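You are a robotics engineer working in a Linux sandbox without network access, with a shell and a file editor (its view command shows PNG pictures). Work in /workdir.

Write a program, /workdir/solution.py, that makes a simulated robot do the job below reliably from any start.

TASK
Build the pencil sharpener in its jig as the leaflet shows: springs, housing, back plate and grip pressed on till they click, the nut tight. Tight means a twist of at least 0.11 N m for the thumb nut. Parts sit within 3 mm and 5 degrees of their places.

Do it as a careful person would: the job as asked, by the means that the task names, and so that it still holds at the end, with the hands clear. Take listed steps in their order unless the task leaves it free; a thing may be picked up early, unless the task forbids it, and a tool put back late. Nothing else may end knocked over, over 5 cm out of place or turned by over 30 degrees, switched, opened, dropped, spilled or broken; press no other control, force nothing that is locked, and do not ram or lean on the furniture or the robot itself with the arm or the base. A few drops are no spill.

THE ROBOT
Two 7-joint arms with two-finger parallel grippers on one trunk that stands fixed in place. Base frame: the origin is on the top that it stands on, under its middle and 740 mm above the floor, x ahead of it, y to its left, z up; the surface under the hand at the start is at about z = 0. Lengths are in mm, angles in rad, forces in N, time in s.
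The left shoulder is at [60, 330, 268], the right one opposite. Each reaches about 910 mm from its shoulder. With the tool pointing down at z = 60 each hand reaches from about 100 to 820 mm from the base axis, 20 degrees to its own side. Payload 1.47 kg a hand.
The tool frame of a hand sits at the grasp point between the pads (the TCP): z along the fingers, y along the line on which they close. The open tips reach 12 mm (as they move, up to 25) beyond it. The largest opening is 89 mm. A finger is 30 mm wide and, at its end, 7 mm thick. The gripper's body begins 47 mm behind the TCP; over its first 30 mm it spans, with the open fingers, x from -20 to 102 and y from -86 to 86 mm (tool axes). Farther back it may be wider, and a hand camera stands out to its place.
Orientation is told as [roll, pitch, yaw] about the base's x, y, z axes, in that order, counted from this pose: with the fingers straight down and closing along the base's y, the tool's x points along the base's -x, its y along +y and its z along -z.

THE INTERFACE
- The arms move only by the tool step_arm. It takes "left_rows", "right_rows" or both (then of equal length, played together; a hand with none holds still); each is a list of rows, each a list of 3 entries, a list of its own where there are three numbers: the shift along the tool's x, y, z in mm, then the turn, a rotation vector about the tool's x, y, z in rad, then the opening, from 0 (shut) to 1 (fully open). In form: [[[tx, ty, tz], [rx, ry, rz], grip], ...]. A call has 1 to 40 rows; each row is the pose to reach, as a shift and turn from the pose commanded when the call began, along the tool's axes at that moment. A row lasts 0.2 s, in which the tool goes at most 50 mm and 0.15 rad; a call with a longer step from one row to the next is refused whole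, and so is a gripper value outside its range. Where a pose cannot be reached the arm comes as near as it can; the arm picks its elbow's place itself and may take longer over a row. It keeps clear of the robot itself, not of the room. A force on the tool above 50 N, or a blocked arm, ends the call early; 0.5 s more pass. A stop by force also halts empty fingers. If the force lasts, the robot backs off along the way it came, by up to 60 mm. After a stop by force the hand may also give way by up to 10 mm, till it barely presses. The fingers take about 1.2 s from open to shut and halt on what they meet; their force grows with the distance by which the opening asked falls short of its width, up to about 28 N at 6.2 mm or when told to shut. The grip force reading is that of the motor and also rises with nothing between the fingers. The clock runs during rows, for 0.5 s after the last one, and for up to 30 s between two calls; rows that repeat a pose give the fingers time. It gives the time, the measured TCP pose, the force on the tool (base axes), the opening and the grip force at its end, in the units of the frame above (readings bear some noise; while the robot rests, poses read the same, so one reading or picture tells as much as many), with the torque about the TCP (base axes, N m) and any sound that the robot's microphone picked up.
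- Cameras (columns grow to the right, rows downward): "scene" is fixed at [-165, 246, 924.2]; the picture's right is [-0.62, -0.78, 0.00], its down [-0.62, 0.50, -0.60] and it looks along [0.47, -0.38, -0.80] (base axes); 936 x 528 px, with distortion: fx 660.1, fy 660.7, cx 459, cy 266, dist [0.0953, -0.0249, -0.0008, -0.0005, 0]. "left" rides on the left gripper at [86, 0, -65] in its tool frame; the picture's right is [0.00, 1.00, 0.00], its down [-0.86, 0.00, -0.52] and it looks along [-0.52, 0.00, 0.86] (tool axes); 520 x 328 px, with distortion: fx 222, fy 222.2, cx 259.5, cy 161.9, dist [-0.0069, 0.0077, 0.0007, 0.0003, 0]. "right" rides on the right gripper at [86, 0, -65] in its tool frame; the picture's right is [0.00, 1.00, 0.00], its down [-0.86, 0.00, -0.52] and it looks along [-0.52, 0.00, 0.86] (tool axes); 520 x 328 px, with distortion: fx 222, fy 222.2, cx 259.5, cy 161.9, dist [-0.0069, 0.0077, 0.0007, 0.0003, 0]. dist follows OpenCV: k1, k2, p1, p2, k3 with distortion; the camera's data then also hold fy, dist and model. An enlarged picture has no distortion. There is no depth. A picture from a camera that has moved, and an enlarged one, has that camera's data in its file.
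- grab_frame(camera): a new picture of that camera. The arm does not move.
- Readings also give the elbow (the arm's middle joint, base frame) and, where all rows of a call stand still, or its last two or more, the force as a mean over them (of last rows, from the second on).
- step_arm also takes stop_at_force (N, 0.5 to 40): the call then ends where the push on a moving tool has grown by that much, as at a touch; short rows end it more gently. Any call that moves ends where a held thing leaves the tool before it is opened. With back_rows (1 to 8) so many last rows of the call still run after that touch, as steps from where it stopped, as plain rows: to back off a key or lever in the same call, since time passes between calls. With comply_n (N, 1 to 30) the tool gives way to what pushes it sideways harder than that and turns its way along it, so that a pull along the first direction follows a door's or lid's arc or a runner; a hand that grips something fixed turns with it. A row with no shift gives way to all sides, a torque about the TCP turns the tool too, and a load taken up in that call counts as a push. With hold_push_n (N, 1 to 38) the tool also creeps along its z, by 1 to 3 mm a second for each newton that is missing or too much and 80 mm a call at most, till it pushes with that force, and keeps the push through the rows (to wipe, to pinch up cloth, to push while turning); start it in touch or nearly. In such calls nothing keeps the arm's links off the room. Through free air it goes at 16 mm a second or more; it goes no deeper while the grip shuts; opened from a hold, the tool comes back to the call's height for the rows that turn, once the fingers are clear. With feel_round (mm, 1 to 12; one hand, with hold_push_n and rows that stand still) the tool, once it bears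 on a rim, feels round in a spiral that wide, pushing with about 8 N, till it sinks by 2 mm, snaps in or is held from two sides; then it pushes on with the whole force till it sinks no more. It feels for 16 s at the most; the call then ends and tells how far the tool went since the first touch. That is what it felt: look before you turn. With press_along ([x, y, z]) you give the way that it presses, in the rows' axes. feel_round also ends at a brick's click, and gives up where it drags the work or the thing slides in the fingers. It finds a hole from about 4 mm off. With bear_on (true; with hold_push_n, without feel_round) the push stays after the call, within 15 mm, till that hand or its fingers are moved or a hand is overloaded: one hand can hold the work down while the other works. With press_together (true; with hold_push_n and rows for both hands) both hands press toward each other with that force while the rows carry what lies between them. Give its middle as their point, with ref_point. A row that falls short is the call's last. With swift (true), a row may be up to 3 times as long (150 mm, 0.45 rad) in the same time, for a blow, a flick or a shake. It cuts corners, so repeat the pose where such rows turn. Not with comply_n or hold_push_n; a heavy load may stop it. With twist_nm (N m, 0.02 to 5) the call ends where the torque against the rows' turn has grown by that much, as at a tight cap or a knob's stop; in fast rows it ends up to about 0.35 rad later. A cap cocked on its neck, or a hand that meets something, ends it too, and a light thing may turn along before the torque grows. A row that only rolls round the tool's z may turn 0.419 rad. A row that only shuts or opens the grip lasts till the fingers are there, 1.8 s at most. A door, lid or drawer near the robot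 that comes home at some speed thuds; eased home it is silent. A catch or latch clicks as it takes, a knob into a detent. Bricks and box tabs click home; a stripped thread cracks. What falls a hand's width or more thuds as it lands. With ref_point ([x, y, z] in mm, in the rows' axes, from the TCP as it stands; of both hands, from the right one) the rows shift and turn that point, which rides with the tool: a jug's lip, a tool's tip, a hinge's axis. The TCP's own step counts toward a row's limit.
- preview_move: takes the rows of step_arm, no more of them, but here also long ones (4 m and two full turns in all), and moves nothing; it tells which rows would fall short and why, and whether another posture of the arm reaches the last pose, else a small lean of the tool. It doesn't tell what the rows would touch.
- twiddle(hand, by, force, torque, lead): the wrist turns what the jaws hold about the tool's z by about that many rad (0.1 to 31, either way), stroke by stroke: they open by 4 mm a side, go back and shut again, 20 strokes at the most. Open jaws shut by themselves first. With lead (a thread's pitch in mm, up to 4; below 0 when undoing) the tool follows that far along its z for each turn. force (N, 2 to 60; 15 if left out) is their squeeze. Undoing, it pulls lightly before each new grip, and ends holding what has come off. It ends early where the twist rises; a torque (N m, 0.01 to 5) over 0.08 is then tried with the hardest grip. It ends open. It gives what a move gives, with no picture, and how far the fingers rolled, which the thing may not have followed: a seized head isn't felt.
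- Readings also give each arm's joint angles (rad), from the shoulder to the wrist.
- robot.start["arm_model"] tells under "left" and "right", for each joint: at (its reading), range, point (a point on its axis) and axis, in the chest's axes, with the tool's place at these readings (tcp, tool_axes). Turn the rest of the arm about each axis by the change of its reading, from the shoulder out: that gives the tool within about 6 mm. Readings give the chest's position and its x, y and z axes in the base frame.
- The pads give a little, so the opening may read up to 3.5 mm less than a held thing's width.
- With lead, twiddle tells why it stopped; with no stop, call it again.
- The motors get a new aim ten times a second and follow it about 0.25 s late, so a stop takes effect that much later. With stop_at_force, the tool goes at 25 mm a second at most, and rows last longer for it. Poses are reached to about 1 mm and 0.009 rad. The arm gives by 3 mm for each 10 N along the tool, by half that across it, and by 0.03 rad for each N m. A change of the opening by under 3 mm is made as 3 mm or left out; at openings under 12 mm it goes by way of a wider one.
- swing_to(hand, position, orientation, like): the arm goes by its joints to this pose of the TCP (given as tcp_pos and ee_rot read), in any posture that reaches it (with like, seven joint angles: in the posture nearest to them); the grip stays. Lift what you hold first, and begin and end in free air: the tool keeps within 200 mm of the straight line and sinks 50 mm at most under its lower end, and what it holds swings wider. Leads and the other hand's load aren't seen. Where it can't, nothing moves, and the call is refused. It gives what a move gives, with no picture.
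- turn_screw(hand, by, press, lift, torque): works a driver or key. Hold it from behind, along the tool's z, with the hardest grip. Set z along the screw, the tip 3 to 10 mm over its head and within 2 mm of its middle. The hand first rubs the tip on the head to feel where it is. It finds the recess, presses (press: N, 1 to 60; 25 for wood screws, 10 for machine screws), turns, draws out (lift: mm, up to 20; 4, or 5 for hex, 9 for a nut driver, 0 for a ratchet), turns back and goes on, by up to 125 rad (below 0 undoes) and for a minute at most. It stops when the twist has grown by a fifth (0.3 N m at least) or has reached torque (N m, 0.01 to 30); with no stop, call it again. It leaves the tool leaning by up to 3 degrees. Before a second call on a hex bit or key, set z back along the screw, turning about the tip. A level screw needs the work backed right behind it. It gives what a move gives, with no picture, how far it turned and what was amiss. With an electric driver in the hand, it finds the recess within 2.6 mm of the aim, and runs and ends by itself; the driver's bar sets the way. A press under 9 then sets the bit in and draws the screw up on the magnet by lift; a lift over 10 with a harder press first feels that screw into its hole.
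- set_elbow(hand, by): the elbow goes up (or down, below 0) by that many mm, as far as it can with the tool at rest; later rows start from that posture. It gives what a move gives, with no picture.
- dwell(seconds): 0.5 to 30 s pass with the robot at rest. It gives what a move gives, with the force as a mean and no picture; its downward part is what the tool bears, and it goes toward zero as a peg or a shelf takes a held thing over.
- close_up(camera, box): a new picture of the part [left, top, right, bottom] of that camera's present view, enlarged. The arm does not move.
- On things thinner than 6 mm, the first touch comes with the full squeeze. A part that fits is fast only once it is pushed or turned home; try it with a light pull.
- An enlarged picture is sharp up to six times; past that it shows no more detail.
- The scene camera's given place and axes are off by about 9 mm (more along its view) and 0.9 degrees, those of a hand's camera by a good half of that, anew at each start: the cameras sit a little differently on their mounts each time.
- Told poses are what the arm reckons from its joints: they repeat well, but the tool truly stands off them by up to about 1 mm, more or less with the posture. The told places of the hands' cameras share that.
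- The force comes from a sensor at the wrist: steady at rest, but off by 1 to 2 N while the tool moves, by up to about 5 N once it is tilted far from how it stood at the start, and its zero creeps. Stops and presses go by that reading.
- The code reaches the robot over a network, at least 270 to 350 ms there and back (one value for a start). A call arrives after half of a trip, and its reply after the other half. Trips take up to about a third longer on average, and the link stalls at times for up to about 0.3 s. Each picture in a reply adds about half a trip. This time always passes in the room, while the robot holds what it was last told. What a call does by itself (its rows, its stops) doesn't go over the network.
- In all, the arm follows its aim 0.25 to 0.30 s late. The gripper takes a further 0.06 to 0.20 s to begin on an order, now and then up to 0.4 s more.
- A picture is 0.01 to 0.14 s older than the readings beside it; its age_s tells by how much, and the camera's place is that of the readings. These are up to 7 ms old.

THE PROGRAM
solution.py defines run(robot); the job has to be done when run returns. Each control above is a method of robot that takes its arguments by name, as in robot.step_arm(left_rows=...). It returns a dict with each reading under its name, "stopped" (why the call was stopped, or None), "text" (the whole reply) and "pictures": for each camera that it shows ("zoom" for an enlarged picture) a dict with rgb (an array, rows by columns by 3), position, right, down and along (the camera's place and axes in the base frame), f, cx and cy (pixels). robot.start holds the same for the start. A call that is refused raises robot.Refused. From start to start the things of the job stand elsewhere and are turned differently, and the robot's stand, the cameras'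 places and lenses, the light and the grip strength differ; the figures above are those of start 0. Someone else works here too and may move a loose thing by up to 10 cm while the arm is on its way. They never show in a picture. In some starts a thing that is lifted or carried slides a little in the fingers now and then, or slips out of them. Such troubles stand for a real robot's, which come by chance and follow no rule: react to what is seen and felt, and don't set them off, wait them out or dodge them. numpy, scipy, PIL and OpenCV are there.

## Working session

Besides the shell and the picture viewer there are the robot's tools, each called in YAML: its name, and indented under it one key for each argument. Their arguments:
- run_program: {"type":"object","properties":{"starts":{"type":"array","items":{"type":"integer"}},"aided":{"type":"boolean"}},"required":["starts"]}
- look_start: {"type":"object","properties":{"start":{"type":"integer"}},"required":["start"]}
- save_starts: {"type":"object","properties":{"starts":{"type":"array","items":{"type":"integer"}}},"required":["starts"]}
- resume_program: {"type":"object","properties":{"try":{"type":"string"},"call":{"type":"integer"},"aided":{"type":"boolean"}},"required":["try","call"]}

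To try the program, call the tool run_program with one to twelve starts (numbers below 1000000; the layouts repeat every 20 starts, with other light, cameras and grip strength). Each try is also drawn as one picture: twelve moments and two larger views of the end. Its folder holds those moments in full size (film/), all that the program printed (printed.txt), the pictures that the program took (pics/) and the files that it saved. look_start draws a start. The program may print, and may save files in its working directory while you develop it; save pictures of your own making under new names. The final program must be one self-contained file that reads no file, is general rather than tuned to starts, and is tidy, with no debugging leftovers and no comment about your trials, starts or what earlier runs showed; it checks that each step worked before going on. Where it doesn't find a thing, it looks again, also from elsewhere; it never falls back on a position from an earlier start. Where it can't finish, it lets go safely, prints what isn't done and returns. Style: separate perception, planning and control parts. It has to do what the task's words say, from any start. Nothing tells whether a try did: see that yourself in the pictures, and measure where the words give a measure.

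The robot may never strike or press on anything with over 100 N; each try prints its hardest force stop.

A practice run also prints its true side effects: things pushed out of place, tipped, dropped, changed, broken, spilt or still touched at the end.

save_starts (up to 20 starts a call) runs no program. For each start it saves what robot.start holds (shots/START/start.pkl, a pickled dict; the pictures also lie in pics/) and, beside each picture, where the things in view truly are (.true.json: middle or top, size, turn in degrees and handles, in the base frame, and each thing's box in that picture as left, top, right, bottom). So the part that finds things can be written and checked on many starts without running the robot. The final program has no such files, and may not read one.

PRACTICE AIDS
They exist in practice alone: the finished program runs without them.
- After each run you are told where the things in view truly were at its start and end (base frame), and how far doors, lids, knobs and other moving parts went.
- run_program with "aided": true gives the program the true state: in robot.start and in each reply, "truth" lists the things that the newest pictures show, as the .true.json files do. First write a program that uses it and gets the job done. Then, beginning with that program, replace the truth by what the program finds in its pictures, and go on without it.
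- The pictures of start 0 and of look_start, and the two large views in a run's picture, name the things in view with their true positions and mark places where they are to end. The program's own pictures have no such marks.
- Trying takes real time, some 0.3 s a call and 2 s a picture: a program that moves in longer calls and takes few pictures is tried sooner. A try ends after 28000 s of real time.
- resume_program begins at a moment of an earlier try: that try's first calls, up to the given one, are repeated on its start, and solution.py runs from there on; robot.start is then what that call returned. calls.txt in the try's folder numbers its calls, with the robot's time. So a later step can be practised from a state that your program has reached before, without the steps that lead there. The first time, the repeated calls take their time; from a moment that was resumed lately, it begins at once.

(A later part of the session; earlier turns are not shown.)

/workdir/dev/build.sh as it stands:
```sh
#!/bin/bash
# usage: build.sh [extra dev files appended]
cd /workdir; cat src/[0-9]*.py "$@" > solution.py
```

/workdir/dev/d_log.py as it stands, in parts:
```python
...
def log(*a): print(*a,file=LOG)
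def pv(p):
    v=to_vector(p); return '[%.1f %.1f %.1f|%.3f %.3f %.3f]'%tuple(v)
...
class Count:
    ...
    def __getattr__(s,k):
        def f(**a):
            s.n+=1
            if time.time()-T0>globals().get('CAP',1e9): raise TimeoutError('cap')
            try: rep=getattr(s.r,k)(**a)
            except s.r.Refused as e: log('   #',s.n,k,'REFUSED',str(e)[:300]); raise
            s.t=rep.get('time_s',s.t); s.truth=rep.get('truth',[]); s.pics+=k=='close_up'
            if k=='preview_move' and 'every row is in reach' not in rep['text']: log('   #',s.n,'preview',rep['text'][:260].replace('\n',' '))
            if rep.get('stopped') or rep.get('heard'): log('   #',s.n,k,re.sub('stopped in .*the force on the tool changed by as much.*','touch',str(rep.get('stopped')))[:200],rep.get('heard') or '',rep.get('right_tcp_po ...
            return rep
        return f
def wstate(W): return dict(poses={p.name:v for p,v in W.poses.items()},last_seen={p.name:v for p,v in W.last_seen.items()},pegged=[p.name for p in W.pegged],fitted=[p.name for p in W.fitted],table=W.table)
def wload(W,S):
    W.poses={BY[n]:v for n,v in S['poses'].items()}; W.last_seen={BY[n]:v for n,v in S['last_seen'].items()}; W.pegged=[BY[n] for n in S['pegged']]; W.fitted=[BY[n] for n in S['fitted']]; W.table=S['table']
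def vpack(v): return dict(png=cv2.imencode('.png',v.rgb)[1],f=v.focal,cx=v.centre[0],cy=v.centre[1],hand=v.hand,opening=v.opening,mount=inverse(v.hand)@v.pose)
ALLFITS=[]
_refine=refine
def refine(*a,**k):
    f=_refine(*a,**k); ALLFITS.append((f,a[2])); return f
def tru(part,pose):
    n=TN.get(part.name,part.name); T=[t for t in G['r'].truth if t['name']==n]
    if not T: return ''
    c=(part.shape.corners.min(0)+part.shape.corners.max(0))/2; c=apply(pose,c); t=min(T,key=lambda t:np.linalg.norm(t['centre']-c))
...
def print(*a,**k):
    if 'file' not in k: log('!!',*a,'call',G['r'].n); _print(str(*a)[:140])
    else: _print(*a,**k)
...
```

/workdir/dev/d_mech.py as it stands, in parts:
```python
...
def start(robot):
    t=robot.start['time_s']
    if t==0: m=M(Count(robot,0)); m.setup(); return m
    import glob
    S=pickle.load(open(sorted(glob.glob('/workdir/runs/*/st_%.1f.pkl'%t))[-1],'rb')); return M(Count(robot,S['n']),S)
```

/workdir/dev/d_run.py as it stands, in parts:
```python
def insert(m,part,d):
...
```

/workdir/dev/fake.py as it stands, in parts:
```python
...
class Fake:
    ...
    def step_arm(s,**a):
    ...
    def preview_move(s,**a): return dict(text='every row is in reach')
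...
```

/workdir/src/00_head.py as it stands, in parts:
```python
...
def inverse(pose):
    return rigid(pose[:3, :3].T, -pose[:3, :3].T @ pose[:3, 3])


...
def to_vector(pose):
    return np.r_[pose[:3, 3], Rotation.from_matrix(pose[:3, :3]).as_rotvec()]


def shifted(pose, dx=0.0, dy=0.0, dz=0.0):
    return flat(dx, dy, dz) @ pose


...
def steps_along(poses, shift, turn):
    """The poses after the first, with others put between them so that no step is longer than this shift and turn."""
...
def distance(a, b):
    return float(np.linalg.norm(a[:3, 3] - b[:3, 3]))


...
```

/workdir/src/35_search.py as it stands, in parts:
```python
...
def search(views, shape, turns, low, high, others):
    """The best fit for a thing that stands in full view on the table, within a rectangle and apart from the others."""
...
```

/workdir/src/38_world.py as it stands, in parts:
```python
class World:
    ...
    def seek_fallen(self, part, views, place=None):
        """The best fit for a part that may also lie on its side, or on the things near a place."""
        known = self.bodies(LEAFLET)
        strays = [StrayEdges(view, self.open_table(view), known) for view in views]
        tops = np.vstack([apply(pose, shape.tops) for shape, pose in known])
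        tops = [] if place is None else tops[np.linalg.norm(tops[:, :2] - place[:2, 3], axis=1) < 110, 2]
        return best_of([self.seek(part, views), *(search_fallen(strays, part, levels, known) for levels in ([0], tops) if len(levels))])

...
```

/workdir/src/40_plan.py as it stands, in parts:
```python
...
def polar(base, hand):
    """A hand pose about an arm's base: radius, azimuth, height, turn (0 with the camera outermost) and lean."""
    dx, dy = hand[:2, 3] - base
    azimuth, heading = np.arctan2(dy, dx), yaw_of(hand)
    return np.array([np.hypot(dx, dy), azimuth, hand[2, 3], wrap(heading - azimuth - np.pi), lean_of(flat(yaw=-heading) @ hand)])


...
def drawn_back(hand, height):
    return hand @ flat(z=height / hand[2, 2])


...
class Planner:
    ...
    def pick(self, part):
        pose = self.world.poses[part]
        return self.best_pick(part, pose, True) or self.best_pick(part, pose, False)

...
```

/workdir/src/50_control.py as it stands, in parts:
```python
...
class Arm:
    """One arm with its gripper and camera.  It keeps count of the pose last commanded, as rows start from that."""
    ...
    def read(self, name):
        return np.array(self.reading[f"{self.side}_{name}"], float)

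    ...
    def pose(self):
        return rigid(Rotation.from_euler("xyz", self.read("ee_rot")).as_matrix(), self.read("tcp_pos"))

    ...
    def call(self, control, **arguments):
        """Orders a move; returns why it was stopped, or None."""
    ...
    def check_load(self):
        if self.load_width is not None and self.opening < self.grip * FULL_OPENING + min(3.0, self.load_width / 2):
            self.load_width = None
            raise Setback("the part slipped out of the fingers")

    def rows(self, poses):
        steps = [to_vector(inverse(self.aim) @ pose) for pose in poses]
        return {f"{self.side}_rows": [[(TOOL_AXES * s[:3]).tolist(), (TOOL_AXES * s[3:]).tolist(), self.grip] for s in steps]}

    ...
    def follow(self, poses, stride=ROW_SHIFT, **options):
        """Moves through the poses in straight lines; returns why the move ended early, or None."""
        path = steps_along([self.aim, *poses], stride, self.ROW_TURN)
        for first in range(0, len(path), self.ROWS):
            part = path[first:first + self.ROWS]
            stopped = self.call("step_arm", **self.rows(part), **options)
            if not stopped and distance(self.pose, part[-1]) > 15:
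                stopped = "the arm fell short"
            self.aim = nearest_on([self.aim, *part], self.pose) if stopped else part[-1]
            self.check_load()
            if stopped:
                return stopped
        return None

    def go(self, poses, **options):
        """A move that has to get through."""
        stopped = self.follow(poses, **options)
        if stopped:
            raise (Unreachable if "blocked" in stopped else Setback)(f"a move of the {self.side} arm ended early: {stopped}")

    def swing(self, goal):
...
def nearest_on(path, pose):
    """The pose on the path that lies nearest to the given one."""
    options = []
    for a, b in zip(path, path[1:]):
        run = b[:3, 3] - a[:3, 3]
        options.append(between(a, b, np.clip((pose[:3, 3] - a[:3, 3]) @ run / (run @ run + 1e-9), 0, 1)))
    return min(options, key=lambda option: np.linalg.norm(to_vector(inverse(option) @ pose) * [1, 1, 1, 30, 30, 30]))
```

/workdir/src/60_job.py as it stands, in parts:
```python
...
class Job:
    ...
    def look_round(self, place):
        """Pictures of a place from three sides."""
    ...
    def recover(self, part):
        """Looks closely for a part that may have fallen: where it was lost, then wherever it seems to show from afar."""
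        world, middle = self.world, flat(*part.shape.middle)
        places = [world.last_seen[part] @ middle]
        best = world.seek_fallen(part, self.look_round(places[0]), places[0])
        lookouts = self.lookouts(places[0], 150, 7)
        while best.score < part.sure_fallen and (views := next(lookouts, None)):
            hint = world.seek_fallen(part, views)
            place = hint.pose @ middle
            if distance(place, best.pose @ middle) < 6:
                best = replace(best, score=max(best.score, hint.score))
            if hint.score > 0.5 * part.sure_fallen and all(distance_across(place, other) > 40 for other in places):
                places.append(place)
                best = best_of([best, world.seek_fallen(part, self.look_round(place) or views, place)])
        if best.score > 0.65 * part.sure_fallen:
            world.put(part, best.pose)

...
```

```bash
cd /workdir; cat > dev/x_short.py <<'E'

def hook(job):
    f0=Arm.follow
    def follow(s,poses,*a,**k):
        a0=s.aim; r=f0(s,poses,*a,**k)
        if r=='the arm fell short' or (not r and distance(s.pose,poses[-1])>3):
            log('TEXT',s.reading['text']); log('KEYS',list(s.reading)); log('ROWS',[pv(inverse(a0)@p) for p in steps_along([a0,*poses],45,.14)],k)
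            s.call('dwell',seconds=1); log('DWELL',s.pose[:3,3], poses[-1][:3,3])
            s.aim=s.pose; log('PREV',s.robot.preview_move(**s.rows(poses[-1:]))['text'])
            r2=f0(s,poses[-1:],*a,**k); log('AGAIN',r2,s.reading['text']); raise TimeoutError
        return r
    Arm.follow=follow
CAP=400
E
dev/build.sh dev/d_log.py dev/x_short.py
```

```text
(no output)
```

resume_program:
  try: "049_start203"
  call: 103
  aided: true

```text
start 203: the program ran to its end; ended at 320 s after 85 calls; force stops 0; side effects: cs spring0 is still touched; picture: runs/051_start203/film.png
truly, at the start (base frame, mm): chuck middle [252.0, 318.0, 23.0], turned -142.0 degrees; front plate middle [505.0, 284.0, 29.0], turned -137.0 degrees; bush middle [144.0, 262.0, 7.0], turned -142.0 degrees; spindle middle [192.0, -9.0, 44.0], turned -122.0 degrees; fluted roller middle [164.0, -53.0, 26.0], turned -122.0 degrees; ring gear middle [48.0, 163.0, 4.0], turned -94.0 degrees; clear drawer middle [296.0, 243.0, 27.0], turned -98.0 degrees; collar middle [166.0, 62.0, 4.0], turned -124.0 degrees; crank middle [-35.0, 91.0, 12.0], turned -103.0 degrees; feed spring middle [140.0, -91.0, 27.0], turned -122.0 degrees; feed spring middle [116.0, -129.0, 27.0], turned -122.0 degrees; housing middle [520.0, 411.0, 26.0], turned -150.0 degrees; back plate middle [413.0, 197.0, 6.0], turned -11.0 degrees; thumb nut middle [-90.0, -119.0, 7.0], turned -143.0 degrees; crank grip middle [13.0, -145.0, 13.0], turned -169.0 degrees; leaflet middle [535.0, 36.0, 133.0], turned -142.0 degrees
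truly, at the end (base frame, mm): chuck middle [272.0, 125.0, 33.0], turned -135.0 degrees; front plate middle [248.0, 149.0, 52.0], turned -135.0 degrees; bush middle [144.0, 262.0, 7.0], turned -142.0 degrees; spindle middle [192.0, -9.0, 44.0], turned -122.0 degrees; fluted roller middle [164.0, -53.0, 26.0], turned -122.0 degrees; ring gear middle [48.0, 163.0, 4.0], turned -94.0 degrees; clear drawer middle [296.0, 243.0, 27.0], turned -98.0 degrees; collar middle [166.0, 62.0, 4.0], turned -124.0 degrees; crank middle [-35.0, 91.0, 12.0], turned -103.0 degrees; feed spring middle [289.0, 131.0, 47.0], turned 72.0 degrees; feed spring middle [116.0, -129.0, 27.0], turned -122.0 degrees; housing middle [520.0, 411.0, 26.0], turned -150.0 degrees; back plate middle [413.0, 197.0, 6.0], turned -11.0 degrees; thumb nut middle [-90.0, -119.0, 7.0], turned -143.0 degrees; crank grip middle [13.0, -145.0, 13.0], turned -169.0 degrees; pegged block middle [156.0, -65.0, 12.0], turned -122.0 degrees
```

```bash
cd /workdir; grep -v "^left_" runs/051_start203/log.txt | cut -c1-900 | head -70
```

```text
== fit the front plate call 103 t 169.2 real 1 cpu 0 pics 0
   approach right FETCH [733.99   0.89 110.25   1.95   0.15] w8 aside8 lean0.15 c1.6 t182.9
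  001 locate front plate 0.76 [-0.9 -0.8 -0.1|-0.000 -0.000 -0.002] True truth[ 0.1  0.2 -0.3] yaw -137.0 tilt 0
  002 locate front plate 0.76 [0.1 -0.3 -0.3|-0.000 -0.000 0.000] True truth[ 0.2  0.4 -0. ] yaw -137.0 tilt 0
  003 locate_held front plate 0.76 (firm 0.76 loose 0.76) [0.1 0.5 -0.1|-0.003 0.001 -0.001]  truth[ 0.2  0.1 -0.1] yaw -137.0 tilt 0
  004 locate_held front plate 0.76 (firm 0.76 loose 0.75) [0.2 0.4 -0.2|-0.002 0.003 -0.001]  truth[-0.4  0.7  1.2] yaw -137.0 tilt 0
   grasp w 8.0 now 8.0 F[ 0.4 -0.1 -0.9]
  005 locate_held front plate 0.76 (firm 0.76 loose 0.75) [0.2 0.5 -0.2|-0.002 0.002 -0.001]  truth[-0.4  0.6  0.2] yaw -137.0 tilt 0
   # 125 step_arm touch  [275.1, -160.5, 54.8] t 213.6
   set_down [274.     0.66  89.8    2.18   0.15]
   approach right fit [288.17   0.81 104.57  -1.63  -0.  ] w58 aside0.0 lean0.0 c0.4 t229.6
  006 locate front plate 0.69 [0.5 -0.3 -0.2|0.000 -0.000 -0.002] True truth[ 0.6  0.2 -0.2] yaw -137.0 tilt 0
  007 locate front plate 0.67 [-0.2 -0.2 0.2|0.000 -0.000 -0.002] True truth[ 0.8  0.2 -0.4] yaw -137.0 tilt 0
  008 locate_held front plate 0.68 (firm 0.68 loose 0.68) [0.2 0.4 -0.5|-0.001 0.004 -0.005]  truth[ 0.9  0.4 -0.3] yaw -137.0 tilt 0
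  009 locate_held front plate 0.70 (firm 0.70 loose 0.70) [0.2 0.3 -0.5|-0.000 0.002 -0.005]  truth[ 0.7  0.7 -0.5] yaw -137.0 tilt 0
   grasp w 58.0 now 58.0 F[ 0.5  0.3 -0.5]
  010 locate_held front plate 0.70 (firm 0.70 loose 0.70) [0.2 0.4 -0.5|-0.000 0.002 -0.005]  truth[0.3 0.6 0.3] yaw -135.0 tilt 0
  011 locate_held front plate 0.70 (firm 0.70 loose 0.70) [0.1 0.4 -0.4|-0.001 0.002 -0.005]  truth[ 0.3  0.1 -0.4] yaw -135.0 tilt 0
  012 locate_jig jig 0.64 [0.1 0.0 0.4|0.000 0.000 -0.000]  
   line_up 38 [-0.4 -0.0 -0.0|-0.000 -0.002 -0.002]
   # 155 step_arm touch  [251.9, 144.5, 46.9] t 266.1
   feel_down [-0.0 -0.4 -0.0|0.000 0.000 -0.002] F[-0.3  0.3  1.1] w58.0
  013 locate_fitted front plate 0.68 [-0.0 -0.0 -0.0|0.000 -0.000 -0.001] seat [-0.0 0.3 -0.0|0.000 -0.000 -0.003]  truth[ 0.7  0.4 -0.4] yaw -135.0 tilt 0
  014 seated front plate 0.68 [-0.1 0.0 -0.1|0.004 -0.001 -0.000] seat [-0.0 0.4 -0.1|0.004 -0.001 -0.002] True truth[ 0.7  0.4 -0.3] yaw -135.0 tilt 0
== saved after fit the front plate call 159
== fit the spring 1 call 159 t 271.6 real 99 cpu 8 pics 13
   approach right fit [252.27   1.25 136.22  -0.    -0.  ] w10 aside0.0 lean0.0 c0.0 t280.1
  015 locate pegged block 0.73 [0.1 0.2 -0.3|-0.000 0.000 -0.003] True truth[-0.2  0.6  6. ] yaw -122.0 tilt 0
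  016 locate spring 1 0.56 [0.0 0.0 0.0|0.000 0.000 -0.000] True truth[-0.1 -0.1  0.4] yaw -122.0 tilt 0
  017 locate spring 1 0.62 [-0.1 0.2 0.0|-0.000 0.000 -0.000] True truth[-0.3 -0.1  0.3] yaw -122.0 tilt 0
  018 locate_held spring 1 0.76 (firm 0.76 loose 0.77) [0.6 0.5 0.2|-0.002 0.008 -0.001]  truth[-0.4  0.1  0.3] yaw -122.0 tilt 0
  019 locate_held spring 1 0.73 (firm 0.73 loose 0.76) [0.5 0.5 0.2|-0.001 0.006 -0.001]  truth[-0.5  0.  -0.7] yaw -122.0 tilt 0
   grasp w 10.4 now 10.4 F[ 0.   0.4 -0.2]
  020 locate_held spring 1 0.73 (firm 0.73 loose 0.73) [0.5 0.5 0.1|-0.001 0.001 -0.001]  truth[ 0.8 -0.5 -0.7] yaw 76.0 tilt 0
  021 locate_held spring 1 0.65 (firm 0.65 loose 0.67) [0.5 0.5 0.2|-0.001 0.014 -0.001]  truth[0.3 0.2 0. ] yaw 76.0 tilt 0
  022 locate_jig jig 0.64 [-0.3 0.1 -0.0|-0.000 -0.000 0.001]  
  023 locate_fitted chuck 0.62 [-0.0 -0.3 -0.0|0.000 0.000 -0.001] seat [-0.2 -0.0 -0.0|0.000 0.000 -0.002]  truth[ 0.8  0.8 -0.9] yaw -135.0 tilt 0
   line_up 30 [-0.3 -0.4 -0.0|-0.002 0.002 0.001]
   feel_down [0.5 -0.1 1.3|-0.002 0.003 -0.008] F[ 0.2 -1.   2.9] w10.4
TEXT time_s: 315.7
right_tcp_pos: [289.0, 130.8, 77.2]
right_ee_rot: [-0.003, 0.002, 1.562]
right_ft_force: [0.1, -2.7, 7.9]
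right_ft_torque: [-0.12, 0.05, -0.01]
right_grip_width: 10.4
right_gripper_force: 27.7
right_joint angles: [1.112, 0.354, 0.0, 2.047, -0.005, 0.742, 2.693]
right_elbow: [126.9, -195.2, 524.9]
right joints allow a turn about the tool's z of: [1.047, -6.283]
chest position: [-0.1, 0.1, 268.1]
chest axes: [[1.0, 0.0, 0.0001], [0.0, 1.0, 0.0], [-0.0001, 0.0, 1.0]]
KEYS ['stopped', 'text', 'time_s', 'left_tcp_pos', 'left_ee_rot', 'left_ft_force', 'left_ft_torque', 'left_grip_width', 'left_gripper_force', 'left_joint angles', 'left_elbow', 'right_tcp_pos', 'right_ee_rot', 'right_ft_force', 'right_ft_torque', 'right_grip_width', 'right_gripper_force', 'right_joint angles', 'right_elbow', "right joints allow a turn about the tool's z of", 'chest position', 'chest axes', 'truth', 'pictures']
ROWS ['[-0.7 0.3 -3.0|0.000 0.000 0.000]', '[-0.7 0.3 -3.0|0.000 0.000 0.000]'] {}
DWELL [289.1 130.9  77.2] [288.61 129.66  72.73]
PREV every row is in reach
AGAIN None time_s: 319.3
right_tcp_pos: [289.3, 131.2, 76.4]
right_ee_rot: [-0.002, -0.007, 1.576]
right_ft_force: [0.6, -1.2, 12.9]
right_ft_torque: [-0.12, 0.02, 0.0]
right_grip_width: 10.4
right_gripper_force: 28.6
right_joint angles: [1.105, 0.351, 0.003, 2.056, 0.0, 0.726, 2.674]
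right_elbow: [126.9, -196.1, 525.1]
right joints allow a turn about the tool's z of: [1.047, -6.283]
chest position: [-0.1, 0.1, 268.1]
chest axes: [[1.0, 0.0, 0.0001], [0.0, 1.0, 0.0001], [-0.0001, -0.0001, 1.0]]
!! capped
== end call 188 t 319.3 real 144 cpu 10 pics 21
```

```bash
cd /workdir; cat > /tmp/c.py <<'E'
import re,glob,collections
for run in ('043','044','045','047','049'):
    n=0; bad=[]
    for f in sorted(glob.glob(f'runs/{run}_start*/log.txt')):
        L=open(f).read().split('\n')
        for i,l in enumerate(L):
            if 'locate_held' in l and re.search(r'\d+ locate ',L[i-1]):
                n+=1; v=[float(x) for x in re.search(r'\[([^|]*)\|',l).group(1).split()]
                if abs(v[2])>1.6: bad.append((f[-11:-8],l.split()[2],v,'SLID' in l))
    print(run,n,len(bad),bad[:12])
E
python /tmp/c.py | cut -c1-900; sed -n '108,112p' runs/049_start203/calls.txt; sed -n '1,14p' runs/050_start203/calls.txt | tail -3;  tail -12 runs/050_start203/calls.txt; sed -n '104,116p' runs/051_start203/calls.txt
```

```text
043 108 1 [('rt0', 'spring', [-10.3, 1.1, 4.7], True)]
044 116 0 []
045 230 0 []
047 143 0 []
049 222 0 []
108 181.2 s step_arm
109 182.4 s step_arm
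110 182.8 s close_up
111 186.4 s step_arm
112 189.3 s step_arm
12 19.7 s close_up
13 22.5 s step_arm
14 27.7 s swing_to
103 169.2 s dwell
104 171.5 s step_arm
105 176.8 s swing_to
106 178.7 s step_arm
107 179.0 s preview_move
108 181.2 s step_arm
109 182.4 s step_arm
110 182.8 s close_up
111 186.6 s step_arm
112 186.9 s close_up
113 188.9 s step_arm
114 189.3 s close_up
104 171.5 s step_arm
105 176.8 s swing_to
106 178.7 s step_arm
107 179.0 s preview_move
108 181.2 s step_arm
109 182.9 s step_arm
110 183.3 s close_up
111 186.9 s step_arm
112 187.3 s close_up
113 189.3 s step_arm
114 189.7 s close_up
115 193.0 s step_arm
116 193.4 s close_up
```

```bash
cd /workdir; cat > dev/x_short.py <<'E'

def hook(job):
    def grasp(pick):
        arm=pick.arm; hover=arm.aim; hand0=pick.hand(job.world.poses[pick.part]); rnd=np.random.default_rng(1); n=0
        for i in range(24):
            hand=shifted(hand0,*rnd.uniform(-.6,.6,2)); t0=G['r'].t; a0=arm.aim
            path=steps_along([arm.aim,drawn_back(hand,arm.aim[2,3]-hand[2,3]),hand],45,.14)
            pr=arm.robot.preview_move(**arm.rows(path))['text'][:200]
            st=arm.call('step_arm',**arm.rows(path),stop_at_force=6); miss=distance(arm.pose,hand)
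            log(i,st,'miss %.1f'%miss,'dt %.1f'%(G['r'].t-t0),[pv(inverse(a0)@p) for p in path[:1]],arm.read('joint angles'),pr)
            if miss>3:
                n+=1
                if n<3: log('TEXT',arm.reading['text'])
                arm.aim=arm.pose
            else: arm.aim=hand
            arm.go([hover])
        raise TimeoutError
    job.grasp=grasp
CAP=400
E
dev/build.sh dev/d_log.py dev/x_short.py; diff -r old/src_047 src | grep '^[<>]' | cut -c1-150 | head -60
```

```text
>     @property
>     def squeeze(self):
>         """The opening asked for to hold the part: enough for the full force, but not to catch a slipping part by a pin."""
>         return self.width - 10 if self.width >= 24 else 0.0
> 
<         """Measures a thing's place from near by, given how far off it may be; tells whether it is there."""
>         """Measures a thing's place from near by, given how far off it may be; tells whether it is there.
> 
>         The clear drawer hardly shows from near by when it lies on its side, and is then taken to be where it was found.
>         """
<         return fit.score > self.SEEN
>         return fit.score > self.SEEN or (thing is DRAWER and tilt_of(pose) > 0.6)
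<         """Points along the arm from the shoulder to the hand."""
<         hand, points, _ = self.chain(angles)
>         """Points along the arm from the shoulder to the hand, and lastly the elbow's motor, which stands out to one side."""
>         hand, points, axes = self.chain(angles)
<         return np.vstack([np.linspace(a, b, 8) for a, b in zip(knots, knots[1:])])
>         return np.vstack([*(np.linspace(a, b, 8) for a, b in zip(knots, knots[1:])), points[self.ELBOW] - 75 * axes[self.ELBOW]])
> class Refusal(Unreachable):
>     """The robot didn't begin a move."""
> 
> 
<             raise Unreachable(f"the {self.side} arm refused a move: {refusal}") from refusal
>             raise Refusal(f"the {self.side} arm refused a move: {refusal}") from refusal
<         if self.load_width is not None and self.opening < self.load_width - min(3.5, self.load_width / 2):
>         if self.load_width is not None and self.opening < self.grip * FULL_OPENING + min(3.0, self.load_width / 2):
> 
>     def turn_to(self, goal):
>         """Turns the hand on the spot: in a swing, or by rows where it is too near the robot's body for that."""
>         try:
>             self.swing(goal)
>         except Refusal:
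>             self.go([from_polar(self.base, *(polar(self.base, self.aim) + polar(self.base, goal)) / 2), goal])
<         self.arm, self.load = self.helper, None
>         self.arm, self.load, self.setbacks = self.helper, None, 0
<         for _ in range(self.TRIES):
>         for self.setbacks in range(self.TRIES):
<             arm.swing(way.stops[1])
>             arm.turn_to(way.stops[1])
>             if distance(place, best.pose @ middle) < 6:
>                 best = replace(best, score=max(best.score, hint.score))
>                 if part is HOUSING and self.setbacks > 1:
>                     self.check_drawer()
<         arm.open_to(0)
>         arm.open_to(pick.grasp.squeeze)
> 
>     def check_drawer(self):
>         """The drawer stands loose under the housing, and keeps it from going on if it has been pushed out of its seat."""
>         self.use(self.builder)
>         self.travel(self.builder, self.world.frame @ DRAWER.seat @ flat(z=self.world.top + 25, yaw=np.pi))
>         self.add(DRAWER)
```

resume_program:
  try: "049_start203"
  call: 103
  aided: true

```text
start 203: the program ran to its end; ended at 309 s after 79 calls; force stops 0; side effects: none; picture: runs/052_start203/film.png
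truly, at the start (base frame, mm): chuck middle [252.0, 318.0, 23.0], turned -142.0 degrees; front plate middle [505.0, 284.0, 29.0], turned -137.0 degrees; bush middle [144.0, 262.0, 7.0], turned -142.0 degrees; spindle middle [192.0, -9.0, 44.0], turned -122.0 degrees; fluted roller middle [164.0, -53.0, 26.0], turned -122.0 degrees; ring gear middle [48.0, 163.0, 4.0], turned -94.0 degrees; clear drawer middle [296.0, 243.0, 27.0], turned -98.0 degrees; collar middle [166.0, 62.0, 4.0], turned -124.0 degrees; crank middle [-35.0, 91.0, 12.0], turned -103.0 degrees; feed spring middle [140.0, -91.0, 27.0], turned -122.0 degrees; feed spring middle [116.0, -129.0, 27.0], turned -122.0 degrees; housing middle [520.0, 411.0, 26.0], turned -150.0 degrees; back plate middle [413.0, 197.0, 6.0], turned -11.0 degrees; thumb nut middle [-90.0, -119.0, 7.0], turned -143.0 degrees; crank grip middle [13.0, -145.0, 13.0], turned -169.0 degrees; leaflet middle [535.0, 36.0, 133.0], turned -142.0 degrees
truly, at the end (base frame, mm): chuck middle [272.0, 125.0, 33.0], turned -135.0 degrees; front plate middle [505.0, 284.0, 29.0], turned -137.0 degrees; bush middle [144.0, 262.0, 7.0], turned -142.0 degrees; spindle middle [192.0, -9.0, 44.0], turned -122.0 degrees; fluted roller middle [164.0, -53.0, 26.0], turned -122.0 degrees; ring gear middle [48.0, 163.0, 4.0], turned -94.0 degrees; clear drawer middle [296.0, 243.0, 27.0], turned -98.0 degrees; collar middle [166.0, 62.0, 4.0], turned -124.0 degrees; crank middle [-35.0, 91.0, 12.0], turned -103.0 degrees; feed spring middle [140.0, -91.0, 27.0], turned -122.0 degrees; feed spring middle [116.0, -129.0, 27.0], turned -122.0 degrees; housing middle [520.0, 411.0, 26.0], turned -150.0 degrees; back plate middle [413.0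, 197.0, 6.0], turned -11.0 degrees; thumb nut middle [-90.0, -119.0, 7.0], turned -143.0 degrees; crank grip middle [13.0, -145.0, 13.0], turned -169.0 degrees; leaflet middle [535.0, 36.0, 133.0], turned -142.0 degrees
```

```bash
cd /workdir; grep -v "^left_" runs/052_start203/log.txt | cut -c1-400 | head -70
```

```text
== fit the front plate call 103 t 169.2 real 0 cpu 0 pics 0
   approach right FETCH [733.99   0.89 110.25   1.95   0.15] w8 aside8 lean0.15 c1.6 t182.7
  001 locate front plate 0.76 [-0.7 -1.1 -0.1|-0.000 -0.000 -0.002] True truth[ 0.1  0.5 -0.3] yaw -137.0 tilt 0
0 None miss 0.2 dt 4.4 ['[-1.3 -0.0 0.2|-0.000 -0.000 -0.002]'] [ 0.97  1.29 -0.16  0.53  0.02  1.28 -1.92] every row is in reach
1 None miss 0.4 dt 3.7 ['[-1.7 -0.2 0.3|-0.000 -0.000 -0.002]'] [ 0.97  1.28 -0.15  0.53  0.01  1.28 -1.92] every row is in reach
2 None miss 0.9 dt 3.7 ['[-1.4 -0.7 0.2|-0.000 -0.000 -0.002]'] [ 0.97  1.28 -0.15  0.54  0.    1.27 -1.92] every row is in reach
3 None miss 0.9 dt 3.7 ['[-0.8 -0.6 0.1|-0.000 -0.000 -0.002]'] [ 0.97  1.28 -0.15  0.55  0.    1.27 -1.92] every row is in reach
4 None miss 0.4 dt 3.8 ['[-0.9 -1.1 0.1|-0.000 -0.000 -0.002]'] [ 0.96  1.27 -0.13  0.55 -0.01  1.27 -1.92] every row is in reach
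5 None miss 0.6 dt 3.7 ['[-0.9 -0.4 0.1|-0.000 -0.000 -0.002]'] [ 0.96  1.28 -0.12  0.53 -0.02  1.28 -1.91] every row is in reach
6 None miss 0.4 dt 3.7 ['[-1.5 -0.3 0.2|-0.000 -0.000 -0.002]'] [ 0.96  1.29 -0.14  0.53 -0.01  1.28 -1.92] every row is in reach
7 None miss 0.4 dt 3.9 ['[-1.4 -0.7 0.2|-0.000 -0.000 -0.002]'] [ 0.96  1.28 -0.13  0.54 -0.02  1.27 -1.92] every row is in reach
8 None miss 0.1 dt 4.0 ['[-1.5 -0.8 0.2|-0.000 -0.000 -0.002]'] [ 0.97  1.27 -0.13  0.56 -0.01  1.27 -1.92] every row is in reach
9 None miss 0.4 dt 3.8 ['[-1.4 -0.9 0.2|-0.000 -0.000 -0.002]'] [ 0.97  1.27 -0.13  0.55 -0.01  1.27 -1.92] every row is in reach
10 None miss 0.5 dt 3.8 ['[-0.8 -0.7 0.1|-0.000 -0.000 -0.002]'] [ 0.96  1.27 -0.13  0.56 -0.02  1.26 -1.92] every row is in reach
11 None miss 0.8 dt 3.8 ['[-1.3 -0.0 0.2|-0.000 -0.000 -0.002]'] [ 0.96  1.29 -0.12  0.51 -0.03  1.29 -1.91] every row is in reach
12 None miss 0.5 dt 3.7 ['[-0.7 -0.2 0.1|-0.000 -0.000 -0.002]'] [ 0.96  1.29 -0.12  0.51 -0.02  1.28 -1.92] every row is in reach
13 None miss 0.8 dt 3.7 ['[-1.0 -0.8 0.2|-0.000 -0.000 -0.002]'] [ 0.97  1.26 -0.14  0.57 -0.01  1.26 -1.92] every row is in reach
14 None miss 0.7 dt 3.8 ['[-1.7 -0.1 0.3|-0.000 -0.000 -0.002]'] [ 0.96  1.28 -0.12  0.53 -0.02  1.28 -1.91] every row is in reach
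15 None miss 0.4 dt 3.9 ['[-1.0 -1.0 0.2|-0.000 -0.000 -0.002]'] [ 0.96  1.27 -0.12  0.56 -0.03  1.26 -1.91] every row is in reach
16 None miss 0.2 dt 3.8 ['[-1.1 -0.2 0.2|-0.000 -0.000 -0.002]'] [ 0.96  1.29 -0.13  0.52 -0.02  1.29 -1.92] every row is in reach
17 None miss 1.3 dt 3.8 ['[-1.2 -0.1 0.2|-0.000 -0.000 -0.002]'] [ 0.96  1.28 -0.13  0.54 -0.02  1.27 -1.92] every row is in reach
18 None miss 0.4 dt 3.9 ['[-1.7 -0.7 0.3|-0.000 -0.000 -0.002]'] [ 0.96  1.27 -0.12  0.55 -0.02  1.27 -1.91] every row is in reach
19 None miss 0.7 dt 3.8 ['[-1.1 -1.1 0.2|-0.000 -0.000 -0.002]'] [ 0.96  1.26 -0.12  0.56 -0.03  1.26 -1.91] every row is in reach
20 None miss 0.8 dt 3.7 ['[-1.1 -0.1 0.2|-0.000 -0.000 -0.002]'] [ 0.96  1.28 -0.13  0.53 -0.02  1.28 -1.92] every row is in reach
21 None miss 0.9 dt 3.8 ['[-1.0 -0.8 0.1|-0.000 -0.000 -0.002]'] [ 0.96  1.27 -0.12  0.55 -0.02  1.27 -1.91] every row is in reach
22 None miss 0.2 dt 3.7 ['[-0.8 -0.4 0.1|-0.000 -0.000 -0.002]'] [ 0.96  1.28 -0.11  0.53 -0.03  1.28 -1.91] every row is in reach
23 None miss 0.5 dt 3.7 ['[-1.2 -0.3 0.2|-0.000 -0.000 -0.002]'] [ 0.96  1.28 -0.12  0.53 -0.03  1.28 -1.91] every row is in reach
!! capped
== end call 182 t 308.9 real 83 cpu 1 pics 1
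```

```bash
cd /workdir; cat > solution.py <<'E'
import numpy as np
def run(robot):
    print('start',robot.start['time_s'])
    rows=[[[1.5,-0.5,-0.2],[0,0,0.002],20/88.8],[[1.5,-0.5,27.6],[0,0,0.002],20/88.8],[[1.5,-0.5,55.4],[0,0,0.002],20/88.8]]
    r=robot.step_arm(right_rows=rows,stop_at_force=6)
    print(r['stopped'],r['right_tcp_pos'],r['time_s']); print('\n'.join(l for l in r['text'].split('\n') if not l.startswith('left_'))[:1200])
    r=robot.dwell(seconds=1); print(r['right_tcp_pos'])
    r=robot.step_arm(right_rows=[[[0,0,-10],[0,0,0],20/88.8]]); print(r['right_tcp_pos'])
E
```

```text
(no output)
```

resume_program:
  try: "049_start203"
  call: 110

```text
start 203: the program ran to its end; ended at 190 s after 3 calls; force stops 0; side effects: none; picture: runs/053_start203/film.png
truly, at the start (base frame, mm): chuck middle [252.0, 318.0, 23.0], turned -142.0 degrees; front plate middle [505.0, 284.0, 29.0], turned -137.0 degrees; bush middle [144.0, 262.0, 7.0], turned -142.0 degrees; spindle middle [192.0, -9.0, 44.0], turned -122.0 degrees; fluted roller middle [164.0, -53.0, 26.0], turned -122.0 degrees; ring gear middle [48.0, 163.0, 4.0], turned -94.0 degrees; clear drawer middle [296.0, 243.0, 27.0], turned -98.0 degrees; collar middle [166.0, 62.0, 4.0], turned -124.0 degrees; crank middle [-35.0, 91.0, 12.0], turned -103.0 degrees; feed spring middle [140.0, -91.0, 27.0], turned -122.0 degrees; feed spring middle [116.0, -129.0, 27.0], turned -122.0 degrees; housing middle [520.0, 411.0, 26.0], turned -150.0 degrees; back plate middle [413.0, 197.0, 6.0], turned -11.0 degrees; thumb nut middle [-90.0, -119.0, 7.0], turned -143.0 degrees; crank grip middle [13.0, -145.0, 13.0], turned -169.0 degrees; leaflet middle [535.0,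 36.0, 133.0], turned -142.0 degrees
truly, at the end (base frame, mm): chuck middle [272.0, 125.0, 33.0], turned -135.0 degrees; front plate middle [505.0, 284.0, 29.0], turned -137.0 degrees; bush middle [144.0, 262.0, 7.0], turned -142.0 degrees; spindle middle [192.0, -9.0, 44.0], turned -122.0 degrees; fluted roller middle [164.0, -53.0, 26.0], turned -122.0 degrees; ring gear middle [48.0, 163.0, 4.0], turned -94.0 degrees; clear drawer middle [296.0, 243.0, 27.0], turned -98.0 degrees; collar middle [166.0, 62.0, 4.0], turned -124.0 degrees; crank middle [-35.0, 91.0, 12.0], turned -103.0 degrees; feed spring middle [140.0, -91.0, 27.0], turned -122.0 degrees; feed spring middle [116.0, -129.0, 27.0], turned -122.0 degrees; housing middle [520.0, 411.0, 26.0], turned -150.0 degrees; back plate middle [413.0, 197.0, 6.0], turned -11.0 degrees; thumb nut middle [-90.0, -119.0, 7.0], turned -143.0 degrees; crank grip middle [13.0, -145.0, 13.0], turned -169.0 degrees; leaflet middle [535.0, 36.0, 133.0], turned -142.0 degrees
start 183.4
None [525.6, 239.9, 55.4] 186.9
time_s: 186.9
right_tcp_pos: [525.6, 239.9, 55.4]
right_ee_rot: [0.002, -0.15, -0.291]
right_ft_force: [0.2, -0.2, -0.2]
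right_ft_torque: [0.03, 0.0, 0.0]
right_grip_width: 20.0
right_gripper_force: 0.0
right_joint angles: [0.979, 1.267, -0.175, 0.562, 0.028, 1.262, -1.927]
right_elbow: [232.0, -89.9, 306.1]
right joints allow a turn about the tool's z of: [5.061, -1.222]
chest position: [-0.1, 0.1, 268.1]
chest axes: [[1.0, 0.0, 0.0], [0.0, 1.0, 0.0], [0.0, 0.0, 1.0]]
[525.5, 239.9, 55.3]
[523.7, 240.4, 65.1]
```

```bash
cd /workdir; cat > /tmp/p.py <<'E'
import sys; sys.path.insert(0,'dev'); from rep import rep
rep('50_control.py',
'''        """Moves through the poses in straight lines; returns why the move ended early, or None."""
        path = steps_along([self.aim, *poses], stride, self.ROW_TURN)
        for first in range(0, len(path), self.ROWS):
            part = path[first:first + self.ROWS]
            stopped = self.call("step_arm", **self.rows(part), **options)
            if not stopped and distance(self.pose, part[-1]) > 15:
                stopped = "the arm fell short"
            self.aim = nearest_on([self.aim, *part], self.pose) if stopped else part[-1]
            self.check_load()
            if stopped:
                return stopped
        return None
''','''        """Moves through the poses in straight lines; returns why the move ended early, or None.

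        If the hand comes to rest short of its aim with nothing pushing it back, the move is taken up again from there.
        """
        path, lapses = steps_along([self.aim, *poses], stride, self.ROW_TURN), 0
        while path:
            part = path[:self.ROWS]
            stopped = self.call("step_arm", **self.rows(part), **options)
            short = distance(self.pose, part[-1]) > (5 if lapses < 2 else 15) + np.linalg.norm(self.read("ft_force")) / 2
            passed, self.aim = nearest_on([self.aim, *part], self.pose) if stopped or short else (len(part), part[-1])
            self.check_load()
            if stopped or (short and lapses == 2):
                return stopped or "the arm fell short"
            path = path[passed:]
            if short:
                ahead = [pose for pose in path[:-1] if distance(pose, self.aim) > 2]
                path, lapses = steps_along([self.aim, *ahead, path[-1]], stride, self.ROW_TURN), lapses + 1
        return None
''',
'''    """The pose on the path that lies nearest to the given one."""''','''    """The pose on the path that lies nearest to the given one, and before it the number of the stretch that it is on."""''',
'''    return min(options, key=lambda option: np.linalg.norm(to_vector(inverse(option) @ pose) * [1, 1, 1, 30, 30, 30]))''',
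'''    return min(enumerate(options), key=lambda option: np.linalg.norm(to_vector(inverse(option[1]) @ pose) * [1, 1, 1, 30, 30, 30]))''')
rep('60_job.py',
'''        places = [world.last_seen[part] @ middle]
        best = world.seek_fallen(part, self.look_round(places[0]), places[0])
        lookouts = self.lookouts(places[0], 150, 7)
''','''        lost = world.last_seen[part] @ middle
        views = self.look_round(lost)
        places, best = [lost] if len(views) > 2 else [], world.seek_fallen(part, views, lost)
        lookouts = self.lookouts(lost, 150, 7)
''')
rep('dev/d_log.py',"""            return rep
        return f""","""            return rep
        return f
_rows=Arm.rows
def rows(s,poses): s.last=(s.aim,poses); return _rows(s,poses)
Arm.rows=rows
_call=Arm.call
def call(s,control,**a):
    s.last0=s.__dict__.pop('last',None); r=_call(s,control,**a)
    if control=='step_arm' and not r and s.last0 and distance(s.pose,s.last0[1][-1])>3+np.linalg.norm(s.read('ft_force'))/2:
        log('   LAPSE',G['r'].n,polar(s.base,s.last0[0]),'->',polar(s.base,s.last0[1][-1]),'at',polar(s.base,s.pose),[pv(inverse(s.last0[0])@p) for p in s.last0[1][:3]],[k for k in a if 'rows' not in k],' | '.join(l for l in s.reading['text'].split('\\n') if not l.startswith(('left_','chest'))))
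    return r
Arm.call=call""")
E
python /tmp/p.py; grep -n "nearest_on" src/*.py dev/*.py | cut -c1-120; sed -n '/def recover/,/def find(/p' src/60_job.py; for s in 138 139 142 146 147; do echo == $s; grep -B3 -A8 '^!!.*\(slip\|slid\)' runs/049_start$s/log.txt | cut -c1-175; done
```

```text
src/50_control.py:85:            passed, self.aim = nearest_on([self.aim, *part], self.pose) if stopped or short else (l
src/50_control.py:187:def nearest_on(path, pose):
    def recover(self, part):
        """Looks closely for a part that may have fallen: where it was lost, then wherever it seems to show from afar."""
        world, middle = self.world, flat(*part.shape.middle)
        lost = world.last_seen[part] @ middle
        views = self.look_round(lost)
        places, best = [lost] if len(views) > 2 else [], world.seek_fallen(part, views, lost)
        lookouts = self.lookouts(lost, 150, 7)
        while best.score < part.sure_fallen and (views := next(lookouts, None)):
            hint = world.seek_fallen(part, views)
            place = hint.pose @ middle
            if distance(place, best.pose @ middle) < 6:
                best = replace(best, score=max(best.score, hint.score))
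            if hint.score > 0.5 * part.sure_fallen and all(distance_across(place, other) > 40 for other in places):
                places.append(place)
                best = best_of([best, world.seek_fallen(part, self.look_round(place) or views, place)])
        if best.score > 0.65 * part.sure_fallen:
            world.put(part, best.pose)

    def find(self, thing):
== 138
  163 locate crank 0.66 [-0.1 0.3 -0.3|-0.000 0.000 -0.001] True truth[1.4 0.1 0.2] yaw -74.0 tilt 0
  164 locate_held crank 0.71 (firm 0.71 loose 0.71) [-0.1 0.4 -0.1|0.006 0.004 0.004]  truth[0.6 0.2 0. ] yaw -74.0 tilt 0
   # 650 step_arm stopped in row 1 (right hand): the held thing left the tool; the commanded pose is now the measured one  [169.9, -479.5, 59.2] t 1013.3
!! Setback in 'fit the crank': the part slipped out of the fingers. call 650
   seek crank 0.87 [ 166.32 -468.34]
   seek_fallen 165 crank 0.89 at [ 166.24 -468.31   -0.17] tilt 0.00 views 6 truth[ 0.4 -0.3  0.2] yaw -84.0 tilt 0
   approach right fit [181.33  -0.94  73.77   2.62  -0.  ] w18 aside0.0 lean0.0 c1.5 t1068.4
  166 locate crank 0.67 [-1.2 -0.4 -0.1|0.000 -0.000 0.000] True truth[-0.1  0.9  0.3] yaw -84.0 tilt 0
  167 locate crank 0.70 [-0.3 -0.3 -0.1|-0.000 0.000 -0.000] True truth[-0.4  1.2  0.4] yaw -84.0 tilt 0
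  168 locate_held crank 0.70 (firm 0.70 loose 0.71) [0.5 0.3 -0.2|0.002 -0.009 -0.006]  truth[-0.6  1.5  0.5] yaw -84.0 tilt 0
  169 locate_held crank 0.65 (firm 0.65 loose 0.65) [0.4 0.5 0.1|0.001 -0.003 -0.013]  truth[0.2 1.5 0.2] yaw -84.0 tilt 0
   grasp w 17.9 now 17.9 F[ 0.4 -0.1  0.7]
== 139
  121 locate_held back plate 0.78 (firm 0.78 loose 0.78) [0.5 -0.0 -0.6|0.002 -0.000 -0.001]  truth[ 0.2 -1.1  0.2] yaw 21.0 tilt 0
   grasp w 58.1 now 58.1 F[ 0.1 -0.4 -0.4]
   # 432 swing_to stopped (right hand): the held thing left the tool; the commanded pose is now the measured one  [342.4, 25.0, 86.6] t 667.7
!! Setback in 'fit the back plate': the part slipped out of the fingers. call 432
   seek back plate 0.77 [339.5   46.46]
   seek_fallen 122 back plate 0.78 at [339.51  46.47  -0.13] tilt 0.00 views 6 truth[ 0.1 -0.7  0.7] yaw 8.0 tilt 0
   approach right fit [453.31   0.9   57.18   0.8    0.  ] w58 aside0.0 lean0.0 c0.2 t714.8
  123 locate back plate 0.80 [-0.1 -0.5 -0.2|-0.000 -0.000 0.002] True truth[-0.4 -0.7  0.9] yaw 8.0 tilt 0
  124 locate back plate 0.78 [-0.1 -0.1 -0.1|0.000 -0.000 -0.000] True truth[-0.5 -0.6  0.9] yaw 8.0 tilt 0
  125 locate_held back plate 0.78 (firm 0.78 loose 0.79) [-0.1 0.0 -0.4|0.002 0.003 0.000]  truth[-0.5 -0.4  0.9] yaw 8.0 tilt 0
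  126 locate_held back plate 0.78 (firm 0.78 loose 0.78) [-0.1 -0.0 -0.4|0.002 0.003 -0.000]  truth[-0.4  0.1  0.4] yaw 8.0 tilt 0
   grasp w 58.1 now 58.1 F[ 0.1 -0.2 -0.1]
== 142
  107 locate_held ring gear 0.33 (firm 0.33 loose 0.27) [0.5 0.2 -0.7|-0.000 0.004 0.022]  truth[0.7 0.6 0.2] yaw 111.0 tilt 0
  108 locate_held ring gear 0.53 (firm 0.37 loose 0.53) SLID [15.7 1.4 -45.7|0.021 0.929 -0.001]  truth[-0.5  2.7 36.4] yaw 111.0 tilt 0
  109 locate_held ring gear 0.57 (firm 0.39 loose 0.57) SLID [15.5 0.8 -45.3|0.029 0.923 -0.019]  truth[-0.7  2.6 36.1] yaw 111.0 tilt 0
!! Setback in 'fit the ring gear': the ring gear has slid in the fingers. call 404
  110 locate_held ring gear 0.47 (firm 0.47 loose 0.48) [15.3 0.8 -45.6|0.013 0.944 0.013]  truth[-0.8  2.7 36.3] yaw 111.0 tilt 0
   set_down [342.93   1.09  81.98   0.45   0.94]
   approach right fit [302.52   1.02  57.02   0.54  -0.  ] w42 aside0.0 lean0.0 c0.1 t682.6
  111 locate ring gear 0.11 [0.6 -4.8 -0.0|-0.000 -0.000 0.088] False truth[ 2.7  4.7 -0.4] yaw -91.0 tilt 0
!! Setback in 'fit the ring gear': the ring gear isn't where it was. call 421
   seek ring gear 0.77 [223.34 -62.93]
   seek_fallen 112 ring gear 0.79 at [223.3  -62.95  -0.59] tilt 0.02 views 6 truth[-0.2 -0.   0.6] yaw -91.0 tilt 0
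   approach right fit [312.12   1.02  56.89   0.52  -0.01] w42 aside0.0 lean0.0 c0.1 t728.0
== 146
   grasp w 4.9 now 4.9 F[-0.1 -0.1 -0.7]
  005 locate_held chuck 0.69 (firm 0.69 loose 0.69) [0.2 0.3 -0.4|-0.003 0.001 -0.005]  truth[-0.3 -0.1 -0.3] yaw -101.0 tilt 0
   # 81 step_arm stopped in row 3 (right hand): the held thing left the tool; the commanded pose is now the measured one  [123.5, -52.5, 105.5] t 125.6
!! Setback in 'fit the chuck': the part slipped out of the fingers. call 81
   seek chuck 0.71 [150.46 -38.74]
   seek_fallen 006 chuck 0.71 at [150.46 -38.74   0.4 ] tilt 0.00 views 6 truth[-0.1  0.1 -0.4] yaw -129.0 tilt 0
   approach right fit [309.37   1.31  94.53  -1.98  -0.  ] w46 aside0.0 lean0.0 c2.7 t172.6
  007 locate chuck 0.70 [0.2 0.0 -0.1|-0.000 -0.000 -0.000] True truth[-0.3  0.2 -0.3] yaw -129.0 tilt 0
  008 locate chuck 0.72 [-0.0 -0.0 -0.2|0.000 -0.000 0.000] True truth[-0.2  0.2 -0.1] yaw -129.0 tilt 0
  009 locate_held chuck 0.77 (firm 0.77 loose 0.77) [0.1 0.4 -0.1|-0.002 -0.001 0.003]  truth[ 0.2  0.7 -0. ] yaw -129.0 tilt 0
  010 locate_held chuck 0.76 (firm 0.76 loose 0.76) [0.2 0.4 -0.2|-0.001 0.000 0.004]  truth[ 0.3  0.3 -0. ] yaw -129.0 tilt 0
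   grasp w 45.9 now 45.9 F[-0.1 -0.1 -0.9]
== 147
   grasp w 22.0 now 22.0 F[ 0.8 -0.1  0.7]
  168 locate_held thumb nut 0.83 (firm 0.83 loose 0.84) [-0.2 -0.2 -0.1|0.005 0.004 0.001]  truth[-0.9  1.1 -0.5] yaw -101.0 tilt 0
   # 599 step_arm stopped in row 12 (right hand): the held thing left the tool; the commanded pose is now the measured one  [228.9, -400.9, 94.5] t 970.8
!! Setback in 'fit the thumb nut': the part slipped out of the fingers. call 599
   seek thumb nut 0.39 [ 244.53 -467.45]
   seek_fallen 169 thumb nut 0.69 at [ 253.01 -473.09   10.98] tilt 1.56 views 6 truth[-0.7 -0.7 -0. ] yaw -126.0 tilt 90
   approach right FETCH [245.21  -0.64  72.87   0.01   0.  ] w24 aside-13 lean0 c2.5 t1023.9
  170 locate thumb nut 0.60 [0.1 -0.0 -0.2|0.009 0.029 0.000] True truth[-0.8 -0.3 -0. ] yaw -126.0 tilt 90
  171 locate thumb nut 0.59 [0.3 -0.1 0.3|-0.008 -0.025 -0.000] True truth[-0.4 -0.4 -0. ] yaw -126.0 tilt 90
  172 locate_held thumb nut 0.62 (firm 0.62 loose 0.65) [-0.1 0.1 0.2|0.002 0.014 -0.025]  truth[-0.6  0.3 -0.1] yaw -126.0 tilt 90
  173 locate_held thumb nut 0.53 (firm 0.53 loose 0.56) [-0.1 0.0 0.2|0.002 0.014 -0.025]  truth[ 0.   0.3 -0.2] yaw -126.0 tilt 90
   grasp w 22.0 now 22.0 F[-0.3 -1.1  0.2]
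--
  187 locate_held thumb nut 0.81 (firm 0.65 loose 0.81) SLID [1.0 -0.2 -4.7|0.006 0.017 -0.000]  truth[ 0.6 -1.2  1.3] yaw 68.0 tilt 0
  188 locate_held thumb nut 0.86 (firm 0.61 loose 0.86) SLID [1.4 -0.3 -5.1|0.005 0.021 -0.000]  truth[ 0.9 -0.3  1.7] yaw 68.0 tilt 0
  189 locate_held thumb nut 0.81 (firm 0.81 loose 0.81) [1.3 -0.3 -5.1|0.005 0.016 -0.000]  truth[ 0.5 -0.7  1.4] yaw 68.0 tilt 0
!! Setback in 'fit the thumb nut': the thumb nut has slid in the fingers. call 719
  190 locate_held thumb nut 0.80 (firm 0.80 loose 0.80) [1.3 -0.2 -5.1|0.005 0.016 -0.000]  truth[ 0.6 -0.5  1. ] yaw 68.0 tilt 0
   # 729 step_arm touch  [267.9, 14.5, 33.5] t 1242.0
   set_down [402.41   1.03  68.5   -0.24  -0.  ]
   approach right fit [401.56   1.03  63.27   0.    -0.  ] w24 aside0.0 lean0.0 c0.0 t1253.0
  191 locate thumb nut 0.75 [1.7 0.1 -0.0|0.000 -0.000 0.000] True truth[-0.3 -1.1  0.1] yaw 113.0 tilt 0
  192 locate thumb nut 0.76 [-0.0 0.2 -0.0|0.000 -0.000 -0.000] True truth[-0.1 -1.3  0.2] yaw 113.0 tilt 0
  193 locate_held thumb nut 0.77 (firm 0.77 loose 0.78) [0.2 -0.2 0.0|0.002 0.011 0.003]  truth[-0.  -1.1  0.3] yaw 113.0 tilt 0
  194 locate_held thumb nut 0.78 (firm 0.78 loose 0.80) [0.2 -0.2 -0.0|0.002 0.012 0.003]  truth[-0.8 -1.2 -0.5] yaw 113.0 tilt 0
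```

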